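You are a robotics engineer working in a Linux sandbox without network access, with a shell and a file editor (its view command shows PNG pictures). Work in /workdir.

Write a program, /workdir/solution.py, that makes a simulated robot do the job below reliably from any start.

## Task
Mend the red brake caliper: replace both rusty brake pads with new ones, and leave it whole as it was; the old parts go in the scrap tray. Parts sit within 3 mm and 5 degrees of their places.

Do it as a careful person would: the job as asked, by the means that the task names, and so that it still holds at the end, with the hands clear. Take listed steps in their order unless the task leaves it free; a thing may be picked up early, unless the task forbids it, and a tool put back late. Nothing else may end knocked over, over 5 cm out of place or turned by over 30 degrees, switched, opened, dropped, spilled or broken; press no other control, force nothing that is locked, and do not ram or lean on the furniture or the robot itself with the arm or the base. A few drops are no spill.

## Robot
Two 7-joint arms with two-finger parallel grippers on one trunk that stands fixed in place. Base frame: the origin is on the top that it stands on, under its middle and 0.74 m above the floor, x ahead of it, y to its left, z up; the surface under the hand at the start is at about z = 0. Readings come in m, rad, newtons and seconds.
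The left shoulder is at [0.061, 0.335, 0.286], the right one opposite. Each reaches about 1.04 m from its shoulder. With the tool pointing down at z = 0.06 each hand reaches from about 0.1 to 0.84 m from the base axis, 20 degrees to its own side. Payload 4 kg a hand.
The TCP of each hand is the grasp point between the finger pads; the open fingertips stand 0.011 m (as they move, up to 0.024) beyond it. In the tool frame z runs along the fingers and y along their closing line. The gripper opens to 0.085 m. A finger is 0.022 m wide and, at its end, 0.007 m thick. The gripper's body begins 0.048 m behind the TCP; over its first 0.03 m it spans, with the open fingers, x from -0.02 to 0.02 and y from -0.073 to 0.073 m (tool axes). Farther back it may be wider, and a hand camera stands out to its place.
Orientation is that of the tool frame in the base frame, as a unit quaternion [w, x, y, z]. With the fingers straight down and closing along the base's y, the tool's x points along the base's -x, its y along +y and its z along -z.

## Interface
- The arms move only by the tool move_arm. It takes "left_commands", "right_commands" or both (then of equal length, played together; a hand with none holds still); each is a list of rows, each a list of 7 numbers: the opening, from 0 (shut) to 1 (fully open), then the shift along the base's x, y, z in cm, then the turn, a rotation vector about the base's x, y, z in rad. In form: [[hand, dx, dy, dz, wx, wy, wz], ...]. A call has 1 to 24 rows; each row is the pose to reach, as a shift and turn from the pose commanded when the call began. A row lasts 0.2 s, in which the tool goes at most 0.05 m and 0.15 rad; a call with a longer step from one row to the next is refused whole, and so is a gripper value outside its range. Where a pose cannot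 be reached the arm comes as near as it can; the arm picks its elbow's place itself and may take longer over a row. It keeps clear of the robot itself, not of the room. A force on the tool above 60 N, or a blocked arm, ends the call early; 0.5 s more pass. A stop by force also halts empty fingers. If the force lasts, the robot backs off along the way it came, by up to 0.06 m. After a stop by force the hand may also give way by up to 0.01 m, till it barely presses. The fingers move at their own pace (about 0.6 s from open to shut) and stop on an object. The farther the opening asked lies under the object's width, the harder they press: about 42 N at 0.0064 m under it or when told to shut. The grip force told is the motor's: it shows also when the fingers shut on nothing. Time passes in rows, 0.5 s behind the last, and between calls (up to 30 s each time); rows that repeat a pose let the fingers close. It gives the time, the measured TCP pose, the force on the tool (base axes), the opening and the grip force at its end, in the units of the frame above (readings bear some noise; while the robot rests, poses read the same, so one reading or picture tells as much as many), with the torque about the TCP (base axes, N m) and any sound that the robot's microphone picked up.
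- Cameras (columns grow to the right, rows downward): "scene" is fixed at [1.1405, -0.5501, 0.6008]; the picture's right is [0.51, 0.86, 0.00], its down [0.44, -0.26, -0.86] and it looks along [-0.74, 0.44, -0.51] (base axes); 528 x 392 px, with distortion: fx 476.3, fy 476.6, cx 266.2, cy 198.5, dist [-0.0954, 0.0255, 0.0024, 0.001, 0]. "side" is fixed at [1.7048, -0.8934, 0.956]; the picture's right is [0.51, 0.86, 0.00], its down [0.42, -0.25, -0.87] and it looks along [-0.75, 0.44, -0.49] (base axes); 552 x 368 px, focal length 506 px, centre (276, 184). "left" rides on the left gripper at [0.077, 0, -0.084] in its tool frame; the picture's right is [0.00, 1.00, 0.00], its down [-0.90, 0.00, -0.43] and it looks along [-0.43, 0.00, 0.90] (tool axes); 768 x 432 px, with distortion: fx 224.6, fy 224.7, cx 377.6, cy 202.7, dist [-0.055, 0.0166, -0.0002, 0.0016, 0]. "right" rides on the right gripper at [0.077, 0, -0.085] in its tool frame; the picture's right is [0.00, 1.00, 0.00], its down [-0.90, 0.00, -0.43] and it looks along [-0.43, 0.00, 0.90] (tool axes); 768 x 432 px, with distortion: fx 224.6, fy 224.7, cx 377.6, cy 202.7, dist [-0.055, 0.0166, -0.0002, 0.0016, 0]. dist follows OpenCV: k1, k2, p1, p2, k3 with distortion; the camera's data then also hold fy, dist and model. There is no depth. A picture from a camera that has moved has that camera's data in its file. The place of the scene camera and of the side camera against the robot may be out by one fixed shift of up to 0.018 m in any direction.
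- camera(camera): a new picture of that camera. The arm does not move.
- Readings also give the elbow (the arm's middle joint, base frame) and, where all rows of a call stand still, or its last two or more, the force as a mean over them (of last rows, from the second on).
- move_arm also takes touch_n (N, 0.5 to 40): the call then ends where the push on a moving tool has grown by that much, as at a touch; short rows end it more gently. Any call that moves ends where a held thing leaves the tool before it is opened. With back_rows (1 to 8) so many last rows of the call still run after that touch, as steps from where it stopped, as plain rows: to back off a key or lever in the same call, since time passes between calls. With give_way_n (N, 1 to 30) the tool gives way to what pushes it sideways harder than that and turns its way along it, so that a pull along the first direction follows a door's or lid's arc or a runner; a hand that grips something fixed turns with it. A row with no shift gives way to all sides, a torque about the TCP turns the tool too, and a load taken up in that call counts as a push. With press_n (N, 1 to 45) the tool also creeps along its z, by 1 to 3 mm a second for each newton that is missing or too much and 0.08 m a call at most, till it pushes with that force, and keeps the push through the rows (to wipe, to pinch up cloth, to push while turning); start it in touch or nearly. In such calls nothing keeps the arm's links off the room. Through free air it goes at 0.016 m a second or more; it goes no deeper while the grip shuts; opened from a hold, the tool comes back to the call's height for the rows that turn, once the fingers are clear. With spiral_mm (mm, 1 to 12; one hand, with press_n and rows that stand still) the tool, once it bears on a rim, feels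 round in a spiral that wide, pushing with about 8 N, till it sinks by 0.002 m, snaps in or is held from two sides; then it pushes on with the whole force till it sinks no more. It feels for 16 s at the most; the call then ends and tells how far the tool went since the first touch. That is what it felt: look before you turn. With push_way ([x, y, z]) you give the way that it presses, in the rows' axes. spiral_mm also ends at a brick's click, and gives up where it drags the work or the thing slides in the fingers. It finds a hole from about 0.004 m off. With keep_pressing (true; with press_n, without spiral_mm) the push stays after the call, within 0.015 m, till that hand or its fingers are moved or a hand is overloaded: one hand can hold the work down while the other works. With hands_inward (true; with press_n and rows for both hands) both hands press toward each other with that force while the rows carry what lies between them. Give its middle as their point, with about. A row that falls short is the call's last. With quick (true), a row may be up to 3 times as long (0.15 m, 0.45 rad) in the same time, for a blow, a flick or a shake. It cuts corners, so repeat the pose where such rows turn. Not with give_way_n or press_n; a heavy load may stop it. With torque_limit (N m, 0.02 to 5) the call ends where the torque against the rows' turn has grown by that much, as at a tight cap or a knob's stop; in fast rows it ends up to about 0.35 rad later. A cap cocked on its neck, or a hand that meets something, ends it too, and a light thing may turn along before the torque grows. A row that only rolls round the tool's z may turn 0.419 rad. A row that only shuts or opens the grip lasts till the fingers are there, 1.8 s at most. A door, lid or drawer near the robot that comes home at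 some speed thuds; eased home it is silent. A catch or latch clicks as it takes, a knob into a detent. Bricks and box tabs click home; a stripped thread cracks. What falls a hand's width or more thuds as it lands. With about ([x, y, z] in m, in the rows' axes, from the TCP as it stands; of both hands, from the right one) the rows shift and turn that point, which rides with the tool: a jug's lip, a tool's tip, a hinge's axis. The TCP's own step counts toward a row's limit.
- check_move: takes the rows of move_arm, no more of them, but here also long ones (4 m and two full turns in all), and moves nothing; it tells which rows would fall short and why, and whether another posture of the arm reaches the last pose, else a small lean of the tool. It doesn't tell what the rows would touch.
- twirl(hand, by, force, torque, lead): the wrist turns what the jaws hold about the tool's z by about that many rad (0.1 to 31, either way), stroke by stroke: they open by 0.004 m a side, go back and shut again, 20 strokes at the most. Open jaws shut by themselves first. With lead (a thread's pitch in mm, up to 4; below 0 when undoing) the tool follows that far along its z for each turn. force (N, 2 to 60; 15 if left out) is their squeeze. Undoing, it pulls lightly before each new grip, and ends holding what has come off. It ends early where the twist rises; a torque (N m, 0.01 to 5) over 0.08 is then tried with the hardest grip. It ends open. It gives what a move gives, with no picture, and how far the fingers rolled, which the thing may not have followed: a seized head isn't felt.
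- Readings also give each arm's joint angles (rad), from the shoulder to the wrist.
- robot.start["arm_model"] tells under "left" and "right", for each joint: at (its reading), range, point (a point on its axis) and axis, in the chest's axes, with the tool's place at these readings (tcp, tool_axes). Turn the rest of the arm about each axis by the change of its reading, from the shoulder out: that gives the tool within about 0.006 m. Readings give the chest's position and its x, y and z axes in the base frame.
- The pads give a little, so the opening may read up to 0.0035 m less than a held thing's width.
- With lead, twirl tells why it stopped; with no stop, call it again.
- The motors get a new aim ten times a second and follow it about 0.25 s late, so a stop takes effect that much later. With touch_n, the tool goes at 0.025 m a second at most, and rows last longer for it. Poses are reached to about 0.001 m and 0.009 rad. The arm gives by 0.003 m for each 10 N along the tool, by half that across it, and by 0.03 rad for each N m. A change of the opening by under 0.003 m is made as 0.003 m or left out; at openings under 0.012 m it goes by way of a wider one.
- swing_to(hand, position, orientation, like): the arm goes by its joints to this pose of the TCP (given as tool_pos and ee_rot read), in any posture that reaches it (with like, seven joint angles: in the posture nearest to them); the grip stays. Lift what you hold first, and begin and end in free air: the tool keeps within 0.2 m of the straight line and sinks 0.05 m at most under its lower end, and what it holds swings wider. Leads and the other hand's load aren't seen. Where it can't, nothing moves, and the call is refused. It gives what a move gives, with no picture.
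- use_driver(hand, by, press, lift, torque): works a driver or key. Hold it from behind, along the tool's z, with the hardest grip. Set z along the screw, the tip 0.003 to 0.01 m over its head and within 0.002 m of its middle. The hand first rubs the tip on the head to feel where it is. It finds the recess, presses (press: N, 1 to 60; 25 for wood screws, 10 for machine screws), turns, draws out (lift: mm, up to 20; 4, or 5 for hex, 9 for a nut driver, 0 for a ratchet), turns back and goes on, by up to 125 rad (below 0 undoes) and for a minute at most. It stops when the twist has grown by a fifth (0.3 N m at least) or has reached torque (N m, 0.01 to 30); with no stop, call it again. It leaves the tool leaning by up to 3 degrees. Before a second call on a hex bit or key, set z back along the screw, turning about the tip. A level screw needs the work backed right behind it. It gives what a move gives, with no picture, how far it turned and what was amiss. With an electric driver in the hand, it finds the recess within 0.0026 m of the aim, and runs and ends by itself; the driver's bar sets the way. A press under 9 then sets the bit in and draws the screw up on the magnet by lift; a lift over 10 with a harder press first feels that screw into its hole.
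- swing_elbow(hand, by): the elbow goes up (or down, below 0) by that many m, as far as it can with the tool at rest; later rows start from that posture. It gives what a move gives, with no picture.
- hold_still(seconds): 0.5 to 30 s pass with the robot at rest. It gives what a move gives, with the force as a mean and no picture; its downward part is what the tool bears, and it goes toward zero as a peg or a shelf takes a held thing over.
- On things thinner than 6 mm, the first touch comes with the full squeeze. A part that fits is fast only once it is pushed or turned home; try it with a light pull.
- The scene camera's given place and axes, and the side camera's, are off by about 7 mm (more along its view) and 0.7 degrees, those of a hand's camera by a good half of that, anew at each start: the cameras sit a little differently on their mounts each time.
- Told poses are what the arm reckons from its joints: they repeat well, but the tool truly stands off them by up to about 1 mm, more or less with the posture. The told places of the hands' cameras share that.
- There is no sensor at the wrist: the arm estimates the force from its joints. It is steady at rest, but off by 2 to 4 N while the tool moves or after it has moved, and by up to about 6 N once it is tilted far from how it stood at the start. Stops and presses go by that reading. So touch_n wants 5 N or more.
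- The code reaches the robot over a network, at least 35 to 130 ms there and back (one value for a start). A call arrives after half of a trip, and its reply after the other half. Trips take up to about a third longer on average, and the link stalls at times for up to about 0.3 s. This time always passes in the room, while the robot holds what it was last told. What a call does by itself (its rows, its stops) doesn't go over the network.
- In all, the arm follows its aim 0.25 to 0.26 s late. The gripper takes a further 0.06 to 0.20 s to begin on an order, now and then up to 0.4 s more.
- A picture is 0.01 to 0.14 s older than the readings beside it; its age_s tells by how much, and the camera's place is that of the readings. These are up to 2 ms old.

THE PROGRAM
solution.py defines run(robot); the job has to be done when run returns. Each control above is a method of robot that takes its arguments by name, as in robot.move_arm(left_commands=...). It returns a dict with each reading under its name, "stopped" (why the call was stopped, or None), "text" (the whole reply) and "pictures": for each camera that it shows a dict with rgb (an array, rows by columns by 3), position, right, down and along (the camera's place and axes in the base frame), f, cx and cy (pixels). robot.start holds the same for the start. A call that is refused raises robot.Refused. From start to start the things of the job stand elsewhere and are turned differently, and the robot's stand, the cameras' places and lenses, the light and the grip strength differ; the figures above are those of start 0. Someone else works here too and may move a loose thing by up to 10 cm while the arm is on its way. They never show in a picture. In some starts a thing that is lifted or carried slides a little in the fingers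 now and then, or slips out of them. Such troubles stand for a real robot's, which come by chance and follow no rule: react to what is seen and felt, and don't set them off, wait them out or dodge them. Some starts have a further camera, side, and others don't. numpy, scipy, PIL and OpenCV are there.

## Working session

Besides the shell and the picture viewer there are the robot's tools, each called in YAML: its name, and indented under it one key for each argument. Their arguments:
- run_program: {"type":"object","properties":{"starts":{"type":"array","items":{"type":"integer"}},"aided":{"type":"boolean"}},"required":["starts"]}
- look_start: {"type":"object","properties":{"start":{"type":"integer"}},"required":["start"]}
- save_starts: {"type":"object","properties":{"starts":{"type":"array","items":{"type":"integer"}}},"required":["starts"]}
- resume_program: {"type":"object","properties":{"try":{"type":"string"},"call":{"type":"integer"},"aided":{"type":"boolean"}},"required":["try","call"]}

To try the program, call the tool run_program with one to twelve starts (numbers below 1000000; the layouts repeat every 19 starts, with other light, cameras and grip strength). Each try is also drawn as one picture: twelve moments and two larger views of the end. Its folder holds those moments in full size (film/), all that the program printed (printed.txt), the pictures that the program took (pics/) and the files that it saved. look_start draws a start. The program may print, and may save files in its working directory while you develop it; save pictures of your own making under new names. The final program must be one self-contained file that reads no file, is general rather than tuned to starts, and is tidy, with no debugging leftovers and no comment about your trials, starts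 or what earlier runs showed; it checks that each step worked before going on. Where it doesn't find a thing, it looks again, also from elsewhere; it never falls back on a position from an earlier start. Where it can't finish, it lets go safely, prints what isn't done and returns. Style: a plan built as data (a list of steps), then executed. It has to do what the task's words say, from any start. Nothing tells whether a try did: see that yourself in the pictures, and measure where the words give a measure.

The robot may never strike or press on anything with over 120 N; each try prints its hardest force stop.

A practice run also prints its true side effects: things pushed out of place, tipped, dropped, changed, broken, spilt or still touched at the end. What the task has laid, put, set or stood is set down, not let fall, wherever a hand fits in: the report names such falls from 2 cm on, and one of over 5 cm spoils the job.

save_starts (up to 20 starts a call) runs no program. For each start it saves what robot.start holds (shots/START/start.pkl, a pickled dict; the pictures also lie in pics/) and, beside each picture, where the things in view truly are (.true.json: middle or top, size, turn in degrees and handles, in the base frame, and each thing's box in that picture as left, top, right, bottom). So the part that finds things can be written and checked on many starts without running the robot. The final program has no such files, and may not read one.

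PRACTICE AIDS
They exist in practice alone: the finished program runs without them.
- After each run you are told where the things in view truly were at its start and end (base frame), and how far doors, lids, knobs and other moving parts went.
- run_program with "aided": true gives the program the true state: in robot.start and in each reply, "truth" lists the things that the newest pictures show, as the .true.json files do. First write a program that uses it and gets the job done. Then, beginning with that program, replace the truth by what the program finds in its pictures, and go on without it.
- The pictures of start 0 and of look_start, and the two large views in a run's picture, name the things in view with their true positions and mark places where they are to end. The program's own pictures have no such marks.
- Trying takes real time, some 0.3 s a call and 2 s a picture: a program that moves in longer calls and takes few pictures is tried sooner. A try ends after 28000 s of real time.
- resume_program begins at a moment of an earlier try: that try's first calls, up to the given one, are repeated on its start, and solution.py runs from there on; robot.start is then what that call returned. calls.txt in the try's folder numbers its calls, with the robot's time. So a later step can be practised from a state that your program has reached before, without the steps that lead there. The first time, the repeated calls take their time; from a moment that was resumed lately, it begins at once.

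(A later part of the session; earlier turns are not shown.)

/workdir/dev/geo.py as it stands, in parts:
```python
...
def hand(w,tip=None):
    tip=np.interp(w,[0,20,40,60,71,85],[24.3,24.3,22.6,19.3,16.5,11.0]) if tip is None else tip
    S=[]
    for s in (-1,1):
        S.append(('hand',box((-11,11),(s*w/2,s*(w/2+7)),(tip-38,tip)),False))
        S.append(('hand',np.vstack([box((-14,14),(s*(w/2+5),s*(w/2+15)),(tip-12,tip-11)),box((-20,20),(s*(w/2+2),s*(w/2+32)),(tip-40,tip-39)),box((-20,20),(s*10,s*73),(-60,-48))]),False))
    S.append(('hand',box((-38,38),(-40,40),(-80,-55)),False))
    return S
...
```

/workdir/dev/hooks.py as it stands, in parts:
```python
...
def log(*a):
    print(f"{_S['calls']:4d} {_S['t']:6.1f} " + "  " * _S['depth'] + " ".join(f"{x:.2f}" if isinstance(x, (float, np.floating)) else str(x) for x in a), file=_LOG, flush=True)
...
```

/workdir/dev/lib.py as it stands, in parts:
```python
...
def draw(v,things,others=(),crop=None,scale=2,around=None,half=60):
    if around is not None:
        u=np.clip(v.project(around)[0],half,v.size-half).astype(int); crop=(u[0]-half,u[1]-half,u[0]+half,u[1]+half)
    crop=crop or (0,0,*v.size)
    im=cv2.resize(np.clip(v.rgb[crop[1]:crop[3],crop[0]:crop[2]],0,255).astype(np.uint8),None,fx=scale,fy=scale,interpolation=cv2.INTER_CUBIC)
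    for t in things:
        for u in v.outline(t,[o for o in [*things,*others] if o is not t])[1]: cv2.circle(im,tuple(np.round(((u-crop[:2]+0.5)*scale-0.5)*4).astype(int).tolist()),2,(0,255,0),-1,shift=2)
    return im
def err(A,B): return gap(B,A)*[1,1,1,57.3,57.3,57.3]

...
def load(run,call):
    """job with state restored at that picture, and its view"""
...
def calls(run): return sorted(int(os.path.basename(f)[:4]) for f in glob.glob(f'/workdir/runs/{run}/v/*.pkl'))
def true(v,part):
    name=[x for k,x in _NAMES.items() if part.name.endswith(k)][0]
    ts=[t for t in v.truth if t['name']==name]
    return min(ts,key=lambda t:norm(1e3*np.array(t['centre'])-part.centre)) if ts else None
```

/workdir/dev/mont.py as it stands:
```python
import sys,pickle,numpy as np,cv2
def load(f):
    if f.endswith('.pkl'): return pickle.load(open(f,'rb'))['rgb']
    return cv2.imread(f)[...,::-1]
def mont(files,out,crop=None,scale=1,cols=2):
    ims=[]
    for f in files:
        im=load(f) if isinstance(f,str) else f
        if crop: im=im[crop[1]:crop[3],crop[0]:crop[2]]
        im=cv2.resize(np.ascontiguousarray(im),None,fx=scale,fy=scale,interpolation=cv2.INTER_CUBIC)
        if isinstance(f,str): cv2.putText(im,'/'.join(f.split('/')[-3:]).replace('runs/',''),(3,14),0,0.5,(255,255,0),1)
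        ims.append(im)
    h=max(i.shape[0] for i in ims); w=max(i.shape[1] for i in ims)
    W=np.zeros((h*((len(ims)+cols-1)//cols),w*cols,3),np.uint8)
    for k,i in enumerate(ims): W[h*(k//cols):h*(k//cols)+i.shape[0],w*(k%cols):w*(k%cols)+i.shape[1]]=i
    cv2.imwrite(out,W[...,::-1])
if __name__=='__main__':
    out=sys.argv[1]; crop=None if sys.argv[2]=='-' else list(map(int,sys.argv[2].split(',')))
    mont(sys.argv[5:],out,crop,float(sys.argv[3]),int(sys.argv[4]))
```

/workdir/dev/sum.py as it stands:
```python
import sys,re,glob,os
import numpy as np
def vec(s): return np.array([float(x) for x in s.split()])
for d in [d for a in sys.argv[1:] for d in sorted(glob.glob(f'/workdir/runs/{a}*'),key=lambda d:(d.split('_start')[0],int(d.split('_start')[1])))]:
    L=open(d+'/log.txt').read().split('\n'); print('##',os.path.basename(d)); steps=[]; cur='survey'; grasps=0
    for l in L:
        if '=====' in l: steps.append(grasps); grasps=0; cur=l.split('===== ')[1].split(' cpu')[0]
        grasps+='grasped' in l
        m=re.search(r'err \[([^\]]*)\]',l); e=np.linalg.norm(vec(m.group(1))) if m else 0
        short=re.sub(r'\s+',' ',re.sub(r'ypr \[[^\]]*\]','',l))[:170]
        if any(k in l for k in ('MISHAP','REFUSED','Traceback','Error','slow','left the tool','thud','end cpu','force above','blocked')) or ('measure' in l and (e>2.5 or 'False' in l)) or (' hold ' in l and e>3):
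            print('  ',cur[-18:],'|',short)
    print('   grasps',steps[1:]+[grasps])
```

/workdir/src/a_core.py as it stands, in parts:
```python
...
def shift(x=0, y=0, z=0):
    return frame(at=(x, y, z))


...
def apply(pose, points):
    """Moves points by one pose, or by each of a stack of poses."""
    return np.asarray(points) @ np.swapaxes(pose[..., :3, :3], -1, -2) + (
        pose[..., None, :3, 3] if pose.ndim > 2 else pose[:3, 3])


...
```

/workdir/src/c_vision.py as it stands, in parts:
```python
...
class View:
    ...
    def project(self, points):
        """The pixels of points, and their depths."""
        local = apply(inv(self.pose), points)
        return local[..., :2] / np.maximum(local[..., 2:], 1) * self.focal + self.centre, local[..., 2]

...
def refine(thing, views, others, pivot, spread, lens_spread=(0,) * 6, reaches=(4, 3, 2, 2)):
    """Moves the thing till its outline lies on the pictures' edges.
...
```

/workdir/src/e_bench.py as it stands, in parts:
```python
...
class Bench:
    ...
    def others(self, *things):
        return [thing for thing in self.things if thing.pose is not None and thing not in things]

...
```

```bash
cd /workdir && python3 dev/sum.py 024 | cut -c1-170
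```

```text
## 024_start1
   raw the second pin |  182 359.3 MISHAP in go the arm cannot get there
   raw the second pin |  186 362.5 MISHAP in go the arm cannot get there
   raw the second pin |  190 365.7 MISHAP in go the arm cannot get there
   raw the second pin |  194 368.9 MISHAP in go the arm cannot get there
   raw the second pin |  198 372.1 MISHAP in go the arm cannot get there
   raw the second pin |  202 375.2 MISHAP in go the arm cannot get there
   raw the second pin |  206 378.4 MISHAP in go the arm cannot get there
   raw the second pin |  210 381.6 MISHAP in go the arm cannot get there
   raw the second pin |  214 384.8 MISHAP in go the arm cannot get there
   raw the second pin |  218 388.0 MISHAP in go the arm cannot get there
   raw the second pin |  222 391.1 MISHAP in go the arm cannot get there
   raw the second pin |  226 394.3 MISHAP in go the arm cannot get there
   raw the second pin |  227 395.1 MISHAP in perform the arm cannot get there
   raw the second pin |  230 397.5 MISHAP in go the arm cannot get there
   raw the second pin |  231 398.3 end cpu 21.22 pics 25
   grasps [1, 2, 2]
## 024_start3
    the first old pad |  274 526.4 hold first old pad [ 712.6 -143.2 100.5] err [-1.4 -8.2 6.5] true yaw 71.0 tilt 45 grip [ 4. 2. 47.5] w 7.90
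    the first old pad |  283 547.2 measure first old pad True [ 257.6 -166.7 67. ] err [-191.4 -31.7 -5. ] true yaw 0.0 tilt 0
    the first old pad |  293 568.1 measure first old pad True [ 743.7 -116.4 5.3] err [25.7 1.6 -2.7] true yaw 46.0 tilt 90
   the second old pad |  324 646.6 hold second old pad [ 631.1 -121.3 100.9] err [-2.9 9.7 5.9] true yaw -19.0 tilt 44 grip [ 4. -10.7 46.3] w 7.90
   the second old pad |  333 667.7 measure second old pad False [ 649.2 -146.3 15. ] err [ 3.2 -1.3 4. ] true yaw 175.0 tilt 95
   the second old pad |  338 676.8 MISHAP in go the arm cannot get there
   the second old pad |  346 703.1 measure second old pad True [ 644.7 -146.3 7.7] err [-1.3 -1.3 -3.3] true yaw 175.0 tilt 95
   the second new pad |  429 851.4 hold second new pad [ 454.6 -141.4 160.2] seat [ 3.6 -0.6 88.1] err [-0.4 -7.4 15.2] true yaw 0.0 tilt 0 grip [ 7.5 9.1 40.7] w 15.20
   the second new pad |  440 862.8 hold second new pad [ 454.7 -134. 140.3] seat [ 3.8 5.4 68. ] err [-0.3 -3. 12.3] true yaw 0.0 tilt 9 grip [ 7.5 8.9 44. ] w 14.70
   the second new pad |  455 879.4 hold second new pad [ 453.5 -144.1 144.1] seat [ 2.3 -8. 71.7] err [-0.5 -8.1 11.1] true yaw 0.0 tilt 33 grip [ 7.5 15.9 44.8] w 14.70
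   the second new pad |  466 889.3 hold second new pad [ 455. -126.3 144.9] seat [ 4.2 6.7 72.5] err [-0. -0.3 10.9] true yaw 0.0 tilt 33 grip [ 7.5 6.8 44.5] w 15.20
   the second new pad |  478 902.6 hold second new pad [ 454.7 -139.5 142.4] seat [ 3.7 -5.8 70. ] err [-0.3 -2.5 9.4] true yaw 0.0 tilt 30 grip [ 7.5 6.9 47. ] w 14.70
   the second new pad |  486 913.2 hold second new pad [ 455.4 -133.6 161. ] seat [ 4.3 -1.6 88.8] err [-0.6 0.4 26. ] true yaw 0.0 tilt 32 grip [ 7.5 3.9 30.6] w 14.70
   the second new pad |  495 921.8 hold second new pad [ 453.5 -139.7 143. ] seat [ 2.4 -7.2 70.7] err [ -0.5 -10.7 24. ] true yaw 0.0 tilt 18 grip [ 7.5 11.1 33.2] w 14.
   the second new pad |  500 925.8 hold second new pad [ 454. -132. 137.3] seat [ 2.9 3.5 64.8] err [-0. -7. 15.3] true yaw 0.0 tilt 10 grip [ 7.5 5.1 40.4] w 14.70
   the second new pad |  519 953.2 hold second new pad [300.2 -59.7 99.4] err [ 5.2 -0.7 12.4] true yaw 90.0 tilt 10 grip [ 7.5 4.6 43.1] w 14.70
   the second new pad |  526 963.9 hold second new pad [320.9 -59.8 123.7] err [ 3.9 -4.8 80.7] true yaw 103.0 tilt 35 grip [ 7.5 22.6 19. ] w 12.80
   the second new pad |  527 964.7 ! move_arm [296.3 -59.8 111.5] [-0.4 -2.2 3.2] stopped in row 1 (right hand): the held thing left the tool; the commanded pose is now t
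   the second new pad |  533 977.9 measure second new pad True [343.9 -13.9 17.6] err [-0.1 -0.9 9.6] true yaw -88.0 tilt 90
   the second new pad |  540 996.8 measure second new pad True [345.4 -16.8 17.5] err [ 1.4 -3.8 9.5] true yaw -88.0 tilt 90
   the second new pad |  552 1020.0 hold second new pad [ 268.1 -280.5 66.1] err [ 2.1 -0.5 2.1] true yaw -29.0 tilt 90 grip [-10.6 -0. 28.2] w 75.90
   the second new pad |  627 1153.3 ! move_arm [ 262.8 -279.6 65.4] [ 1.7 -2.5 0.9] stopped in row 6 (right hand): the held thing left the tool; the commanded pose is now
   the second new pad |  779 1427.5 MISHAP in perform the second new pad slipped out of the fingers
   the second new pad |  780 1431.5 end cpu 74.05 pics 121
   grasps [1, 3, 2, 1, 1, 1, 2, 11]
## 024_start6
   pull the clip off |  41 105.4 ! move_arm [670. 132.8 78.2] [0.9 0.3 0.3] stopped in row 15 (left hand): the held thing left the tool; the commanded pose is now the mea
   pull the clip off |  41 105.4 MISHAP in go the clip slipped out of the fingers
   pull the clip off |  47 116.4 measure clip True [673.4 116.2 18.7] err [ 8.4 0.2 15.7] true yaw -172.0 tilt 90
   draw the first pin |  119 235.0 MISHAP in grasp the first pin slipped out of the fingers
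   draw the first pin |  133 259.5 MISHAP in grasp the first pin slipped out of the fingers
   draw the first pin |  148 284.7 MISHAP in grasp the first pin slipped out of the fingers
   raw the second pin |  246 447.0 measure second pin True [471.5 107.4 95.9] seat [56.2 0. 0. ] err [-24.5 -0.6 -0.1] true yaw -81.0 tilt 92
   raw the second pin |  255 459.1 MISHAP in grasp the second pin slipped out of the fingers
    the first old pad |  339 610.2 hold first old pad [234.8 225. 103.6] err [ 6.8 -7. 8.6] true yaw 108.0 tilt 45 grip [ 4. 6.3 44.1] w 8.00
    the first old pad |  349 630.2 measure first old pad True [216.4 251.8 7.1] err [-0.6 -3.2 -0.9] true yaw 114.0 tilt 90
   the second old pad |  370 675.6 hold second old pad [311.9 248.3 101.2] err [ 3.9 -1.7 4.2] true yaw 18.0 tilt 45 grip [ 4. 4. 52.6] w 8.00
   the second new pad |  443 818.6 hold second new pad [314.9 36.9 107.4] err [2.9 1.9 9.4] true yaw -150.0 tilt 4 grip [ 9.9 0. 33.6] w 76.00
   the first pin home |  574 1019.6 ! move_arm [476.6 167.6 121.1] [-1.9 2.3 2.6] stopped in row 4 (left hand): the held thing left the tool; the commanded pose is now th
   the first pin home |  574 1019.6 MISHAP in twist the first pin slipped out of the fingers
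   the first pin home |  635 1123.6 measure first pin True [468.6 162.4 95.9] seat [59.1 0. 0. ] err [-25.4 0.4 -0.1] true yaw 81.0 tilt 92
   the first pin home |  753 1332.7 MISHAP in perform the first pin is out of reach
   the first pin home |  754 1335.3 end cpu 67.37 pics 107
   grasps [1, 3, 3, 1, 1, 1, 1, 2, 1, 2]
## 024_start11
    the first old pad |  286 533.3 hold first old pad [ 787.5 -136.5 103.8] err [ 7.5 -10.5 9.8] true yaw 84.0 tilt 45 grip [ 4. 9.5 42.5] w 8.10
   the second old pad |  316 606.2 hold second old pad [ 689.1 -137.8 105.2] err [-7.9 -2.8 7.2] true yaw 174.0 tilt 45 grip [ 4. -6.8 45.6] w 8.10
   the second old pad |  324 626.0 MISHAP in go the arm cannot get there
    the first new pad |  351 686.8 ! move_arm [ 197.6 -150.3 127.6] [-1.2 0.1 1. ] stopped in row 9 (right hand): the held thing left the tool; the commanded pose is now 
    the first new pad |  372 727.1 hold first new pad [642.6 40.7 89.9] err [ 1.6 -0.3 -6.1] true yaw 1.0 tilt 1 grip [-8.9 -0.5 48.7] w 75.90
    the first new pad |  399 777.9 hold first new pad [ 484. -132.6 153.9] seat [ 4.4 1.3 81.6] err [0. 2.4 9.9] true yaw 180.0 tilt 0 grip [ 7.5 4.2 45.5] w 14.90
    the first new pad |  412 791.2 hold first new pad [ 485.1 -136. 142.9] seat [ 3.6 4.3 70.5] err [ 0.1 -1. 7.9] true yaw 180.0 tilt 5 grip [ 7.5 4.2 47.9] w 14.90
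    the first new pad |  420 800.2 hold first new pad [ 486.5 -128.1 152.4] seat [ 2.1 -7.7 79.9] err [-0.5 4.9 15.4] true yaw 180.0 tilt 13 grip [ 7.5 11. 40.9] w 14.90
    the first new pad |  431 810.1 hold first new pad [ 484.3 -142.5 141.2] seat [ 4.4 11. 68.9] err [-0.7 0.5 12.2] true yaw -180.0 tilt 12 grip [ 7.5 7.2 43.1] w 14.90
    the first new pad |  439 819.2 hold first new pad [ 484.7 -132.4 141.9] seat [ 3.8 -6.7 69.6] err [-0.3 0.6 8.9] true yaw 180.0 tilt 19 grip [ 7.5 6.9 46.7] w 14.90
    the first new pad |  449 829.7 hold first new pad [ 483.5 -131.7 150. ] seat [ 5. -4.5 77.5] err [-0.5 5.3 14. ] true yaw 180.0 tilt 14 grip [ 7.5 10.3 41.4] w 14.90
    the first new pad |  457 838.5 hold first new pad [ 486.1 -143.2 143. ] seat [ 2.6 7.8 70.5] err [ 0.1 1.8 13. ] true yaw -180.0 tilt 12 grip [ 7.5 6.7 42.6] w 14.90
    the first new pad |  467 847.5 hold first new pad [ 486.3 -132.2 144.1] seat [ 2.2 -3.1 71.6] err [ 0.3 2.8 13.1] true yaw -180.0 tilt 12 grip [ 7.5 6.7 42.6] w 14.90
    the first new pad |  487 874.9 hold first new pad [ 340.6 -282.2 104.9] err [-3.4 3.8 15.9] true yaw -150.0 tilt 13 grip [ 7.5 8.3 39.8] w 14.90
    the first new pad |  494 885.5 hold first new pad [ 342.7 -287.3 96.9] err [-1.3 0.7 10.9] true yaw -150.0 tilt 5 grip [ 7.5 3.9 44.5] w 14.90
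    the first new pad |  502 898.3 ! move_arm [ 344.3 -287.1 114.1] [-0.7 0.2 2.2] stopped in row 3 (right hand): the held thing left the tool; the commanded pose is now 
    the first new pad |  502 898.3 MISHAP in go the first new pad slipped out of the fingers
    the first new pad |  522 933.4 hold first new pad [ 484. -133.5 154.8] seat [ 4.3 2.1 82.6] err [0. 1.5 9.8] true yaw -180.0 tilt 1 grip [ 7.5 2.5 46.3] w 14.90
    the first new pad |  534 945.4 hold first new pad [ 485.6 -134.4 145.1] seat [ 3.1 -0.5 72.6] err [ 0.6 0.6 10.1] true yaw 180.0 tilt 10 grip [ 7.5 2.5 46.3] w 14.90
    the first new pad |  545 956.7 hold first new pad [ 486.5 -134.1 144. ] seat [ 2.2 0.3 71.6] err [-0.5 0.9 9. ] true yaw 180.0 tilt 12 grip [ 7.5 4.4 46.7] w 14.90
    the first new pad |  558 970.0 hold first new pad [ 485.2 -136.9 144.2] seat [ 3.6 1.7 71.7] err [0.2 1.1 9.2] true yaw 180.0 tilt 15 grip [ 7.5 4.4 46.7] w 14.90
    the first new pad |  566 979.6 hold first new pad [ 484.9 -134.7 145.9] seat [ 3.7 -1.3 73.4] err [-0.1 0.3 10.9] true yaw -180.0 tilt 20 grip [ 7.5 3.1 45.3] w 14.90
    the first new pad |  575 989.6 hold first new pad [ 484. -129. 145.5] seat [ 4.7 -7.1 73. ] err [-0. 7. 10.5] true yaw 180.0 tilt 20 grip [ 7.5 9.2 45.1] w 14.90
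    the first new pad |  585 1000.5 hold first new pad [ 485.7 -141.2 145.6] seat [ 2.8 5.1 73.1] err [-0.3 5.8 12.6] true yaw -180.0 tilt 19 grip [ 7.5 7.9 43.8] w 14.90
    the first new pad |  594 1008.6 hold first new pad [ 486.1 -129.8 146.8] seat [ 2.7 -10.2 74.6] err [ 0.1 9.2 13.8] true yaw -180.0 tilt 18 grip [ 7.5 8.7 43.1] w 14.
    the first new pad |  605 1025.2 hold first new pad [ 600.2 -133.4 92.3] seat [-96.8 -0. 19.8] err [ 0.2 -2.4 5.3] true yaw 0.0 tilt 7 grip [ 7.5 -0.8 52.9] w 14.90
    the first new pad |  628 1066.3 hold first new pad [ 484.1 -132.8 156.7] seat [ 4.5 4.2 84.9] err [ 0.1 3.2 12.7] true yaw -180.0 tilt 1 grip [ 7.5 5. 42.9] w 14.90
    the first new pad |  641 1079.0 hold first new pad [ 485.8 -135.1 141.5] seat [ 2.6 1.2 69.1] err [-0.2 0.9 10.5] true yaw 180.0 tilt 13 grip [ 7.5 6.3 46.1] w 14.90
    the first new pad |  652 1090.4 hold first new pad [ 486. -138. 142.9] seat [ 2.5 2.7 70.4] err [ 0. -2. 8.9] true yaw -180.0 tilt 17 grip [ 7.5 3.9 47.8] w 14.90
    the first new pad |  667 1105.4 hold first new pad [ 485.2 -134.2 145.7] seat [ 3.5 -2.8 73.2] err [ 0.2 -0.2 8.7] true yaw -180.0 tilt 18 grip [ 7.5 5.3 47.7] w 14.9
    the first new pad |  676 1115.7 hold first new pad [ 485.4 -132.3 147.1] seat [ 3.1 -5.1 74.6] err [ 0.4 1.7 10.1] true yaw 180.0 tilt 18 grip [ 7.5 6. 45.9] w 14.90
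    the first new pad |  688 1127.9 hold first new pad [ 483.7 -133. 142.3] seat [ 4.8 -5.3 70. ] err [-0.3 4. 8.3] true yaw -180.0 tilt 18 grip [ 7.5 6.2 48.1] w 14.90
    the first new pad |  700 1140.3 hold first new pad [ 486.1 -139.6 149.1] seat [ 2.6 2.2 76.6] err [ 0.1 4.4 13.1] true yaw -180.0 tilt 12 grip [ 7.5 4.9 43.6] w 14.90
    the first new pad |  707 1147.3 hold first new pad [ 485.4 -132.5 144.3] seat [ 3.4 -2.8 71.8] err [ 0.4 5.5 12.3] true yaw 180.0 tilt 8 grip [ 7.5 4.9 43.6] w 14.90
    the first new pad |  722 1168.9 hold first new pad [ 600. -138.2 93.9] seat [-96.3 2.8 21.4] err [-0. -3.2 5.9] true yaw 0.0 tilt 4 grip [ 7.5 1.7 52.1] w 14.90
    the first new pad |  743 1207.8 hold first new pad [ 484.5 -131.4 155.1] seat [ 4.2 1.7 83. ] err [-0.5 2.6 11.1] true yaw -180.0 tilt 0 grip [ 7.5 5.3 45.6] w 14.90
    the first new pad |  755 1219.8 hold first new pad [ 486.1 -132.1 140.3] seat [ 2.3 -3.8 67.9] err [0.1 3.9 7.3] true yaw -180.0 tilt 11 grip [ 7.5 8.7 49.8] w 14.90
    the first new pad |  765 1230.8 hold first new pad [ 486.2 -140.4 146.7] seat [ 2.4 7.8 74.3] err [0.2 0.6 8.7] true yaw 180.0 tilt 10 grip [ 7.5 6.4 47.5] w 14.90
    the first new pad |  780 1245.7 hold first new pad [ 484.8 -135.7 144.4] seat [ 3.8 -1.9 72. ] err [-0.2 1.3 8.4] true yaw 180.0 tilt 17 grip [ 7.5 6.2 48. ] w 14.90
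    the first new pad |  792 1258.0 hold first new pad [ 485.4 -131.4 140.8] seat [ 3.1 -6.3 68.4] err [-0.6 3.6 5.8] true yaw 180.0 tilt 13 grip [ 7.5 6.6 51.7] w 14.90
    the first new pad |  805 1271.9 hold first new pad [ 484.3 -132.5 154.4] seat [ 4.3 -4.1 82. ] err [ 0.3 5.5 14.4] true yaw 180.0 tilt 9 grip [ 7.5 7.6 42.7] w 14.90
    the first new pad |  816 1283.4 hold first new pad [ 486.4 -141.4 140.1] seat [ 2.1 7.4 67.7] err [0.4 3.6 9.1] true yaw -180.0 tilt 10 grip [ 7.5 6. 47. ] w 14.90
    the first new pad |  830 1297.8 hold first new pad [ 486.4 -134. 143.9] seat [ 2.3 -1. 71.4] err [-0.6 3. 9.9] true yaw 180.0 tilt 12 grip [ 7.5 6. 47. ] w 14.90
    the first new pad |  845 1317.3 hold first new pad [ 339.7 -279.9 100.2] err [-2.3 4.1 7.2] true yaw -150.0 tilt 13 grip [ 7.5 7.4 48.7] w 14.90
    the first new pad |  855 1340.9 hold first new pad [ 341.6 -282.7 102. ] err [-1.4 2.3 8. ] true yaw -150.0 tilt 11 grip [ 7.5 6.2 48.2] w 14.90
    the first new pad |  862 1351.5 hold first new pad [ 342.3 -283.3 104. ] err [-0.7 0.7 9. ] true yaw -150.0 tilt 12 grip [ 7.5 5.2 46.8] w 14.90
    the first new pad |  867 1361.0 MISHAP in perform the way down is blocked
    the first new pad |  869 1362.3 hold first new pad [ 340.9 -281.3 101.8] err [-1.1 2.7 8.8] true yaw -150.0 tilt 9 grip [ 7.5 7.5 46.8] w 14.90
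    the first new pad |  874 1371.8 end cpu 55.45 pics 105
   grasps [1, 2, 3, 1, 1, 1, 6]
```

```bash
cd /workdir && python3 - <<'EOF'
s=open('dev/sum.py').read()
s=s.replace("            print('  ',cur[-18:],'|',short)","            n[cur]=n.get(cur,0)+1\n            if n[cur]<=CAP or 'end cpu' in l: print('  ',cur[-14:],'|',short)").replace("grasps=0\n    for","grasps=0; n={}\n    for").replace("def vec","CAP=int(os.environ.get('CAP',4))\ndef vec")
open('dev/sum.py','w').write(s)
EOF
cat > dev/e21.py <<'EOF'
exec(open('/workdir/dev/lib.py').read())
for run in sys.argv[1:]:
  last=None
  for c in calls(run):
    job,v=load(run,c); w=job.worker; p=w.held; first=last is None; last=p
    if not p or isinstance(p,Pin) or not first: continue
    t=true(v,p)
    if not t: continue
    T=1e3*np.array(t['centre']); R=w.hand.pose[:3,:3]; P0=p.pose; o=job.bench.others(p)
    e0=(p.centre-T)@R; pivot=w.hand.pose@shift(z=15)
    f=refine(p,[v],o,pivot,np.array([3, 0.3, 3, 0.005, 0.05, 0.005]),reaches=(8,6,4,3,2))[0]; e1=(p.centre-T)@R; a=err(p.pose,P0)[3:]@R
    moved = np.percentile(norm(v.project(apply(p.pose, p.hull))[0] - v.project(apply(P0, p.hull))[0], axis=1),80)
    p.pose=P0
    f2=refine(p,[v],o,pivot,np.array([3, 0.5, 0, 0.005, 0.0, 0.005]),reaches=(6,4,3,2))[0]; e2=(p.centre-T)@R
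    np.set_printoptions(precision=1)
    print(run[-2:],c,p.name[-7:],w.grip.width,e0,'|',f'{f:.2f}',e1,a[1].round(1),moved.round(1),'|',f'{f2:.2f}',e2,t['tilt'])
EOF
python3 dev/e21.py 024_start3 024_start6 024_start11
```

```text
t3 44 clip 20 [-1.5 -0.7 -0.6] | 0.79 [-0.1 -0.4 -1.6] -0.8 1.4 | 0.72 [-0.8 -0.5 -0.6] 90
t3 242 spring 14 [-0.8 -0.7 -3.9] | 0.80 [-1.5 -0.5 -0.3] -9.3 3.3 | 0.62 [ 0.6 -0.6 -3.9] 0
t3 274 old pad 8 [-1.1  1.2 -0.7] | 0.91 [-0.1  1.5 -1.2] -0.3 1.7 | 0.92 [-0.3  1.5 -0.7] 45
t3 324 old pad 8 [-0.3  0.   0.2] | 0.77 [-1.3  0.2  2.2] -0.6 1.7 | 0.80 [-1.   0.2  0.2] 44
t3 365 new pad 15 [ 1.4 -0.5  0.2] | 0.90 [ 0.4 -0.7  1.3] 0.7 1.4 | 0.86 [ 0.7 -0.7  0.2] 0
t3 391 new pad 15 [-0.5 -1.  -4.7] | 0.80 [-0.9 -0.8 -2.3] 0.0 2.4 | 0.79 [-0.6 -0.8 -4.7] 1
t3 429 new pad 15 [1.6 0.4 0.5] | 0.82 [0.4 0.7 3.2] 0.2 1.9 | 0.75 [1.1 0.8 0.5] 0
t3 552 new pad 76 [ -0.    0.5 -11.6] | 0.27 [ -0.6   0.5 -12.7] -3.6 4.7 | 0.25 [  0.7   0.4 -11.6] 90
t3 578 new pad 76 [ 0.3  0.1 -0.2] | 0.84 [ 0.3  0.1 -0.8] -0.2 0.8 | 0.82 [ 0.1  0.1 -0.2] 90
t3 603 new pad 76 [-0.1  0.8  0.2] | 0.80 [-0.2  0.8 -0.5] 0.1 1.3 | 0.77 [-0.6  0.6  0.2] 90
t3 649 new pad 76 [-0.1  0.5  0.5] | 0.79 [ 0.1  0.6 -0.8] 0.0 1.4 | 0.78 [-0.6  0.1  0.5] 90
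t3 675 new pad 76 [-0.3 -0.1  0.6] | 0.81 [-0.2 -0.3 -0.3] 0.1 1.3 | 0.78 [-0.7  0.   0.6] 90
t3 699 new pad 76 [-0.6  0.5 -0.2] | 0.80 [-0.3  0.5 -1. ] 0.0 1.0 | 0.77 [-0.8  0.2 -0.2] 90
t3 725 new pad 76 [-0.4  0.2  0.8] | 0.79 [-0.2  0.3 -0.6] 0.1 1.8 | 0.78 [-1.  -0.1  0.8] 90
t3 749 new pad 76 [0.1 0.2 0.2] | 0.80 [-0.1  0.2 -0.8] -0.0 1.9 | 0.77 [-0.7 -0.2  0.2] 90
t3 773 new pad 76 [-0.2  0.6 -0.3] | 0.80 [-0.1  0.6 -1.3] 0.2 1.5 | 0.81 [-0.7  0.1 -0.3] 90
t6 309 spring 14 [-0.1 -0.1  0. ] | 0.93 [-1.3 -0.3  1.3] 1.0 1.0 | 0.81 [-0.7 -0.3  0. ] 0
t6 339 old pad 8 [-0.6  0.2  0.4] | 0.86 [-1.2  0.2  2.6] 1.1 2.4 | 0.85 [-0.5  0.1  0.4] 45
t6 370 old pad 8 [-0.   0.7 -0.4] | 0.79 [0.5 0.7 0.7] -0.5 2.5 | 0.79 [ 0.7  0.7 -0.4] 45
t6 403 new pad 15 [0.8 0.3 1.1] | 0.88 [-0.3  0.2  2.4] 0.7 1.4 | 0.79 [1.5 0.1 1.1] 1
t6 443 new pad 76 [ 1.7 -0.2 -2.7] | 0.90 [ 1.4 -0.4 -1.8] 3.3 3.3 | 0.35 [ 1.7 -0.2 -2.7] 4
t6 466 new pad 15 [ 0.2  0.1 -0.5] | 0.91 [ 0.1 -0.2 -0.7] 0.7 1.1 | 0.90 [ 0.2 -0.2 -0.5] 0
t6 504 spring 14 [-0.2  0.4  0.5] | 0.96 [-1.5  0.   0.9] 1.6 2.0 | 0.84 [-1.3 -0.1  0.5] 0
11 42 clip 20 [-0.6  0.2  0.5] | 0.92 [ 0.9  0.2 -0.7] -1.1 1.2 | 0.93 [0.1 0.  0.5] 90
11 257 spring 14 [-0.9 -0.   0.3] | 0.93 [-0.8  0.   1. ] 1.6 1.3 | 0.81 [-0.6  0.   0.3] 0
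11 286 old pad 8 [-0.4 -0.   0.1] | 0.89 [-0.3  0.2  1.6] 0.3 2.1 | 0.89 [0.3 0.3 0.1] 45
11 316 old pad 8 [-0.4  0.3  0.3] | 0.74 [-0.5  0.3  1.2] 2.0 2.7 | 0.76 [-0.7  0.3  0.3] 45
11 372 new pad 76 [-0.1  0.2  1.2] | 0.92 [-0.3  0.1  0.1] 1.6 2.9 | 0.55 [-1.4  0.3  1.2] 1
11 399 new pad 15 [0.2 0.1 0.5] | 0.84 [-0.7  0.4  3.4] 1.2 3.0 | 0.83 [-1.   0.5  0.5] 0
11 522 new pad 15 [0.1 0.1 0.3] | 0.85 [-0.6  0.4  3. ] 0.8 2.6 | 0.87 [0.4 0.5 0.3] 1
11 628 new pad 15 [0.5 0.1 0.1] | 0.90 [0.1 0.2 2.5] 1.1 2.9 | 0.92 [-0.6  0.3  0.1] 1
11 743 new pad 15 [-0.1 -0.5 -0.6] | 0.92 [-0.7 -0.3  2.1] 1.5 3.3 | 0.90 [-1.1 -0.2 -0.6] 0
```

```bash
cd /workdir && cat > dev/lg.sh <<'EOF'
#!/bin/bash
# lg.sh run from to [exclude-regex]
awk -v a=$2 -v b=$3 '$1>=a && $1<=b' /workdir/runs/$1/log.txt | grep -Ev "${4:-search|  find }" | sed -E 's/ +/ /g; s/\[ /[/g; s/ \]/]/g; s/^ ?([0-9]+) [0-9.]+/\1/; s/move_arm //; s/(first|second) //' | cut -c1-${W:-175}
EOF
chmod +x dev/lg.sh; dev/lg.sh 024_start3 346 366; dev/lg.sh 024_start3 408 429; echo; dev/lg.sh 024_start1 160 186; echo; dev/lg.sh 024_start6 41 47;  dev/lg.sh 024_start6 100 160
```

```text
346 fit old pad 0.52 [645. -144.9 10.3] ypr [82.2 -83.4 -88.] err [-1. 0.1 -0.7] true yaw 175.0 tilt 95
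346 fit old pad 0.71 [645.1 -145.5 10.5] ypr [166.1 -84.9 -171.2] err [-0.9 -0.5 -0.5] true yaw 175.0 tilt 95
346 fit old pad 0.52 [644.7 -146.3 7.7] ypr [-6.2 -90. 0.] err [-1.3 -1.3 -3.3] true yaw 175.0 tilt 95
346 measure old pad True [644.7 -146.3 7.7] ypr [-6.2 -90. 0.] err [-1.3 -1.3 -3.3] true yaw 175.0 tilt 95
346 ===== fit the new pad cpu 43.13 pics 56
353 fit new pad 0.79 [197.5 -155.7 36.4] ypr [-0. 0.1 0.2] err [-0.5 -0.7 0.4] true yaw 0.0 tilt 0
353 measure new pad True [197.5 -155.7 36.4] ypr [-0. 0.1 0.2] err [-0.5 -0.7 0.4] true yaw 0.0 tilt 0
353 choose: none
353 choose grip [7.5 3.5 56.6] [-0. -2.1 -9.8] w 15 cost 0.89 goal [300. -67.5 0.] tool z [2.1 -0. -9.8] q [1. 0.5 0. 2.3 -0.6 0.3 -1.6]
355 fit new pad 0.96 [197.8 -153.5 36.4] ypr [-0.1 0.1 0.2] err [-0.2 1.5 0.4] true yaw 0.0 tilt 0
362 grasped new pad [197.6 -151.4 60.9] w 14.70 q [0.9 0.5 0.2 2.4 -0.4 0.5 -0.1]
365 fit new pad 0.88 [296.8 -59.6 104.] ypr [90. 0.2 -2.5] err [-0.2 -0.6 1.] true yaw 90.0 tilt 0
365 hold new pad [296.8 -59.5 104.] ypr [89.9 0.1 -2.5] err [-0.2 -0.5 1.] true yaw 90.0 tilt 0 grip [7.5 3.9 55.7] w 14.70
411 fit new pad 0.87 [488.9 -136.7 73.] ypr [-179.8 0.3 1.] seat [-1.1 1.5 0.6] err [-0.1 -0.7 1.] true yaw 180.0 tilt 0
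411 measure new pad True [487.9 -135.8 72.5] ypr [-180. 0. 0.] seat [0. 0. 0.] err [-1.1 0.2 0.5] true yaw 180.0 tilt 0
411 ===== fit the new pad cpu 47.84 pics 66
415 fit new pad 0.89 [261.6 -155.9 36.5] ypr [0. -0. 0.2] err [-0.4 -0.9 0.5] true yaw 0.0 tilt 0
415 measure new pad True [261.6 -155.9 36.5] ypr [0. -0. 0.2] err [-0.4 -0.9 0.5] true yaw 0.0 tilt 0
415 choose grip [7.5 1.5 56.9] [0. -0.9 -10.] w 15 cost 0.43 goal [443.4 -135.8 40.] tool z [0. -0.9 -10.] q [0.5 0.6 0. 1.8 -0.1 0.8 2.2]
417 fit new pad 0.97 [261.5 -157.9 36.5] ypr [-0. -0. 0.2] err [-0.5 -2.9 0.5] true yaw 0.0 tilt 0
426 grasped new pad [261.8 -154.7 61.5] w 15.20 q [1.3 0.5 -0.7 2.4 0.6 0.5 1.7]
429 fit new pad 0.52 [454.5 -141.4 160.2] ypr [0.2 0.5 8.8] seat [3.3 -0.7 88.2] err [-0.5 -7.4 15.2] true yaw 0.0 tilt 0
429 hold new pad [454.6 -141.4 160.2] ypr [-0.4 0.1 8.8] seat [3.6 -0.6 88.1] err [-0.4 -7.4 15.2] true yaw 0.0 tilt 0 grip [7.5 9.1 40.7] w 15.20

162 grasped pin [199.1 -125.1 112.4] w 5.60 q [0.9 0.4 -0.3 2.2 0.4 0.9 1.9]
171 twist 70.55 -> 72.32 [-0.4 -1.4 -0.1]
172 choose grip [25.6 0. 17.6] [0.1 0. -10.] w 6 cost 0 goal [40. 160.2 4.4] tool z [-0. 0.4 -10.] q [1.6 0.8 0. 1.6 -0. 0.6 0.]
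174 ! [45.6 181.7 93.2] [1.3 -0.8 -1.6] right hand out of reach, approached as far as the arm can: row 19 (row 19: the arm would meet the other arm; short by 0.006 m and 0.035
175 fit pin 0.87 [45.1 154.3 74.9] ypr [88.1 -1.3 0.5] err [1.1 -1.7 -0.1] true yaw 175.0 tilt 88
175 hold pin [44.6 154.3 74.6] ypr [88.1 -1.8 0.3] err [0.6 -1.7 -0.4] true yaw 175.0 tilt 88 grip [27.7 0. 17.6] w 5.60
176 ! [39.9 187.2 39.7] [-0.1 -0.1 0.4] right hand out of reach, approached as far as the arm can: row 12 (row 12: the arm would meet the robot's body; short by 0.004 m and 0.
176 recover
177 ! [40.2 186.9 62.] [-0.6 -0.5 -1.7] right hand out of reach, approached as far as the arm can: row 4 (row 4: the arm would meet the other arm; short by 0.01 m and 0.0 rad)
179 ! [40.2 186.9 61.8] [-0.6 -0.6 -1.4] right hand out of reach, approached as far as the arm can: row 1 (row 1: the arm would meet the other arm; short by 0.008 m and 0.0 ra
180 ! [40.2 186.9 61.8] [-0.6 -0.4 -1.5] right hand out of reach, approached as far as the arm can: row 1 (row 1: the arm would meet the other arm; short by 0.012 m and 0.0 ra
181 ! [40.2 186.9 61.8] [-0.5 -0.4 -1.4] right hand out of reach, approached as far as the arm can: row 1 (row 1: the arm would meet the other arm; short by 0.024 m and 0.0 ra
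182 ! [40.2 186.9 61.8] [-0.5 -0.4 -1.4] right hand out of reach, approached as far as the arm can: row 1 (row 1: the arm would meet the other arm; short by 0.024 m and 0.0 ra
182 MISHAP in go the arm cannot get there
182 recover
183 ! [40.2 186.9 61.8] [-0.4 -0.4 -1.4] right hand out of reach, approached as far as the arm can: row 1 (row 1: the arm would meet the other arm; short by 0.008 m and 0.0 ra
184 ! [40.2 186.9 61.8] [-0.6 -0.3 -1.4] right hand out of reach, approached as far as the arm can: row 1 (row 1: the arm would meet the other arm; short by 0.024 m and 0.0 ra
185 ! [40.2 186.9 61.8] [-0.6 -0.4 -1.5] right hand out of reach, approached as far as the arm can: row 1 (row 1: the arm would meet the other arm; short by 0.024 m and 0.0 ra
186 ! [40.2 186.9 61.8] [-0.5 -0.5 -1.4] right hand out of reach, approached as far as the arm can: row 1 (row 1: the arm would meet the other arm; short by 0.024 m and 0.0 ra
186 MISHAP in go the arm cannot get there
186 recover

41 ! [670. 132.8 78.2] [0.9 0.3 0.3] stopped in row 15 (left hand): the held thing left the tool; the commanded pose is now the measured one
41 MISHAP in go the clip slipped out of the fingers
41 recover
47 fit clip 0.68 [673.4 116.2 18.7] ypr [-173.2 28. -1.7] err [8.4 0.2 15.7] true yaw -172.0 tilt 90
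47 measure clip True [673.4 116.2 18.7] ypr [-173.2 28. -1.7] err [8.4 0.2 15.7] true yaw -172.0 tilt 90
47 ===== draw the pin cpu 11.81 pics 12
104 twist 8.05 -> 8.04 [-1.3 -1.9 0.4]
104 release pin [495.5 162.4 96.] ypr [179.9 -0.5 0.3] seat [32.2 -0. 0.1] [-1.3 -1.9 0.4]
110 fit pin 0.80 [498.4 161.3 93.8] ypr [179.3 0.1 0.2] seat [29.3 1.1 -2.1] err [-0.6 -0.7 -2.2] true yaw 89.0 tilt 90
110 measure pin True [498.4 162.4 95.9] ypr [179.9 0. 0.] seat [29.3 0. 0.] err [-0.6 0.4 -0.1] true yaw 89.0 tilt 90
110 choose grip [25.5 0. 17.] [0. -0. -10.] w 6 cost 0.25 goal [498.2 162.4 96.] tool z [-0. 0. -10.] q [-0.4 0.6 0. 1.8 0. 0.8 -0.4]
119 MISHAP in grasp the pin slipped out of the fingers
119 recover
125 fit pin 0.87 [498.2 161.7 94.2] ypr [179.8 0.3 0.1] seat [29.6 0.7 -1.6] err [-0.8 -0.3 -1.8] true yaw 88.0 tilt 90
125 measure pin True [498.2 162.4 95.9] ypr [179.9 0. 0.] seat [29.6 0. 0.] err [-0.8 0.4 -0.1] true yaw 88.0 tilt 90
125 choose grip [25.5 0. 17.] [0. -0. -10.] w 6 cost 0.25 goal [497.9 162.4 96.] tool z [-0. 0. -10.] q [-0.4 0.6 0. 1.8 0. 0.8 -0.4]
133 MISHAP in grasp the pin slipped out of the fingers
133 recover
139 fit pin 0.76 [498.3 161.6 93.7] ypr [179.1 -0.4 0.3] seat [29.4 0.8 -2.2] err [-0.7 -0.4 -2.3] true yaw 86.0 tilt 91
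139 measure pin True [498.3 162.4 95.9] ypr [179.9 0. 0.] seat [29.4 0. 0.] err [-0.7 0.4 -0.1] true yaw 86.0 tilt 91
139 choose grip [25.5 0. 17.] [0. -0. -10.] w 6 cost 0.25 goal [498.1 162.4 96.] tool z [-0. 0. -10.] q [-0.4 0.6 0. 1.8 0. 0.8 -0.4]
148 MISHAP in grasp the pin slipped out of the fingers
148 recover
154 fit pin 0.78 [498.3 161.7 95.8] ypr [179.2 0.1 -0.3] seat [29.4 0.7 -0.1] err [-0.7 -0.3 -0.2] true yaw 86.0 tilt 91
154 measure pin True [498.3 162.4 95.9] ypr [179.9 0. 0.] seat [29.4 0. 0.] err [-0.7 0.4 -0.1] true yaw 86.0 tilt 91
154 choose grip [25.5 0. 17.] [0. -0. -10.] w 6 cost 0.25 goal [498.1 162.4 96.] tool z [-0. 0. -10.] q [-0.4 0.6 0. 1.8 0. 0.8 -0.4]
```

```bash
cd /workdir && dev/lg.sh 024_start6 240 248 NONE; dev/lg.sh 024_start6 570 660 "search|fit |find |choose: none" | head -40; echo; dev/lg.sh 024_start3 333 338;  dev/lg.sh 024_start11 320 324; dev/lg.sh 024_start3 540 580 "search|fit |find |touch"
python3 - <<'EOF'
exec(open('/workdir/dev/lib.py').read())
ims=[]
for run,cs,name in [('024_start6',(244,246),'second pin'),('024_start6',(633,635),'first pin'),('024_start6',(45,47),'clip'),('024_start3',(531,533),'second new pad')]:
    C=calls(run); k=C.index(cs[1])
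    for c in C[k-1:k+1]:
        job,v=load(run,c); p=job.parts[name]; t=true(v,p)
        ims.append(draw(v,[],around=1e3*np.array(t['centre']),half=90,scale=2))
from PIL import Image
Image.fromarray(np.vstack([np.hstack(ims[k:k+4]) for k in (0,4)])).save('pics/a.png')
print(job.hands[0].limits)
EOF
```

```text
240 twist 7.61 -> 7.64 [1.1 2.8 -0.4]
240 release pin [495.6 107.8 95.3] ypr [-179.8 0. -0.2] seat [32.1 -0.4 -0.6] [1.1 2.8 -0.4]
242 find pin
246 search pin 0.21 0.62 [470. 107.6 93.9] ypr [179.9 -0.6 -0.1] seat [57.7 -0.2 -1.9] err [-26. -0.4 -2.1] true yaw -81.0 tilt 92
246 fit pin 0.56 [471.5 107.4 94.3] ypr [179.8 -0.6 -0.1] seat [56.2 -0. -1.5] err [-24.5 -0.6 -1.7] true yaw -81.0 tilt 92
246 measure pin True [471.5 107.4 95.9] ypr [179.9 0. 0.] seat [56.2 0. 0.] err [-24.5 -0.6 -0.1] true yaw -81.0 tilt 92
246 choose grip [25.5 0. 17.] [0. -0. -10.] w 6 cost 0.25 goal [471.2 107.4 96.] tool z [-0. 0. -10.] q [-0.5 0.6 0. 1.8 0. 0.8 -0.5]
574 ! [476.6 167.6 121.1] [-1.9 2.3 2.6] stopped in row 4 (left hand): the held thing left the tool; the commanded pose is now the measured one
574 MISHAP in twist the pin slipped out of the fingers
574 recover
580 measure pin True [473. 162.4 95.9] ypr [179.9 0. 0.] seat [54.7 0. 0.] err [0. 0.4 0.9] true yaw 67.0 tilt 93
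580 choose grip [68. 2. 18.] [0. -0. -10.] w 0 cost 0.25 goal [472.8 162.4 96.] tool z [-0. 0. -10.] q [-0.5 0.5 0. 2. 0. 0.7 -0.5]
590 shove 59.70 [121.9 2. 18.1] [0.2 0.5 -0.1]
595 measure pin True [473.4 162.4 95.9] ypr [179.9 0. 0.] seat [54.3 0. 0.] err [-0.6 0.4 0.9] true yaw 65.0 tilt 94
595 choose grip [47. 0. 17.] [0. -0. -10.] w 11 cost 0.25 goal [473.2 162.4 96.] tool z [-0. 0. -10.] q [-0.4 0.5 0. 1.9 0. 0.7 -0.4]
604 grasped pin [426. 162.6 112.9] w 10.90 q [-0.4 0.5 -0.1 1.9 0.1 0.7 -0.5]
629 twist -31.00 -> 30.78 [-2.2 0.2 2.6]
629 release pin [504.4 162.4 96.6] ypr [179.9 0.2 -0.3] seat [23.4 -0. 0.7] [-2.2 0.2 2.6]
635 measure pin True [468.6 162.4 95.9] ypr [179.9 0. 0.] seat [59.1 0. 0.] err [-25.4 0.4 -0.1] true yaw 81.0 tilt 92
635 choose grip [68. 2. 18.] [0. -0. -10.] w 0 cost 0.25 goal [468.4 162.4 96.] tool z [-0. 0. -10.] q [-0.5 0.4 0. 2. 0. 0.7 -0.5]
648 shove 64.11 [95. 1.7 18.] [-0.2 1.3 -0.1]
653 measure pin True [499.8 162.4 95.9] ypr [179.9 0. 0.] seat [27.9 0. 0.] err [-0.2 0.4 -0.1] true yaw 75.0 tilt 93
653 choose grip [68. 2. 18.] [0. -0. -10.] w 0 cost 0.25 goal [499.5 162.4 96.] tool z [-0. 0. -10.] q [-0.4 0.5 0. 1.9 0. 0.7 -0.4]

333 fit old pad 0.25 [649.2 -146.3 15.7] ypr [-2.9 -50.9 -9.2] err [3.2 -1.3 4.7] true yaw 175.0 tilt 95
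333 fit old pad 0.27 [649.2 -146.3 15.] ypr [-2.8 -51.4 -9.7] err [3.2 -1.3 4.] true yaw 175.0 tilt 95
333 measure old pad False [649.2 -146.3 15.] ypr [-2.8 -51.4 -9.7] err [3.2 -1.3 4.] true yaw 175.0 tilt 95
336 ! [694.3 -137.1 186.4] [0.2 0.2 2.] right hand out of reach, approached as far as the arm can: row 5 (row 5: joint 7 at its end (1 is at the shoulder); short by 0.003 m an
337 ! [693.5 -136.7 186.1] [1.1 -1.6 1.3] right hand out of reach, approached as far as the arm can: row 2 (row 2: joint 7 at its end (1 is at the shoulder); short by 0.004 m 
338 ! [693. -137.3 186.1] [2.2 -1.5 2.] right hand out of reach, approached as far as the arm can: row 2 (row 2: joint 7 at its end (1 is at the shoulder); short by 0.003 m an
338 MISHAP in go the arm cannot get there
338 recover
322 ! [718.4 -198.3 116.5] [-2.2 -0.3 1.8] right hand out of reach, approached as far as the arm can: row 20 (row 20: joint 7 at its end (1 is at the shoulder); short by 0.002
323 ! [718.5 -198.2 120.9] [-2.4 0.7 2.5] right hand out of reach, approached as far as the arm can: row 1 (row 1: joint 7 at its end (1 is at the shoulder); short by 0.007 m 
324 ! [718.3 -200. 125.4] [-3. 0.9 1.8] right hand out of reach, approached as far as the arm can: row 1 (row 1: joint 7 at its end (1 is at the shoulder); short by 0.007 m an
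324 MISHAP in go the arm cannot get there
324 recover
540 measure new pad True [345.4 -16.8 17.5] ypr [98.2 90. 0.] err [1.4 -3.8 9.5] true yaw -88.0 tilt 90
540 choose: none
540 choose: none
540 choose: none
540 choose grip [-2.3 0. 31.] [9.1 0. 4.2] w 76 cost 1.50 goal [292.5 -280. 15.] tool z [-4.2 0. -9.1] q [0.1 0.7 0. 2.2 0.1 0.6 0.1]
549 grasped new pad [344.1 -19.7 27.3] w 75.90 q [0.5 0.7 0.1 2.2 1.2 0.3 0.8]
552 hold new pad [268.1 -280.5 66.1] ypr [-10.3 89.1 169.4] err [2.1 -0.5 2.1] true yaw -29.0 tilt 90 grip [-10.6 -0. 28.2] w 75.90
556 release new pad [260.7 -280.1 9.4] ypr [-153.4 89.9 26.3] [2. -2.9 -0.2]
564 measure new pad True [258.6 -280.4 7.6] ypr [-179.8 90. 0.] err [-0.4 -0.4 -0.4] true yaw -3.0 tilt 90
564 choose: none
564 choose: none
564 choose: none
564 choose grip [-8.9 0. 29.1] [7.1 0. 7.1] w 76 cost 1.50 goal [252.5 -280. 15.] tool z [-7.1 0. -7.1] q [0.1 0.9 0. 2.1 0.1 1. 0.]
575 grasped new pad [262.5 -280.3 24.2] w 75.90 q [0.2 0.9 -0.1 1.9 0.2 1.1 -0.]
578 hold new pad [238.4 -280.1 70.9] ypr [35.3 89.8 -144.6] err [0.4 -0.1 -0.1] true yaw 4.0 tilt 90 grip [-9.1 0. 28.9] w 75.90
[[-3.05  3.05]
 [-2.2   2.2 ]
 [-3.05  3.05]
 [ 0.03  2.53]
 [-3.05  3.05]
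 [-2.04  2.04]
 [-3.05  3.05]]
```

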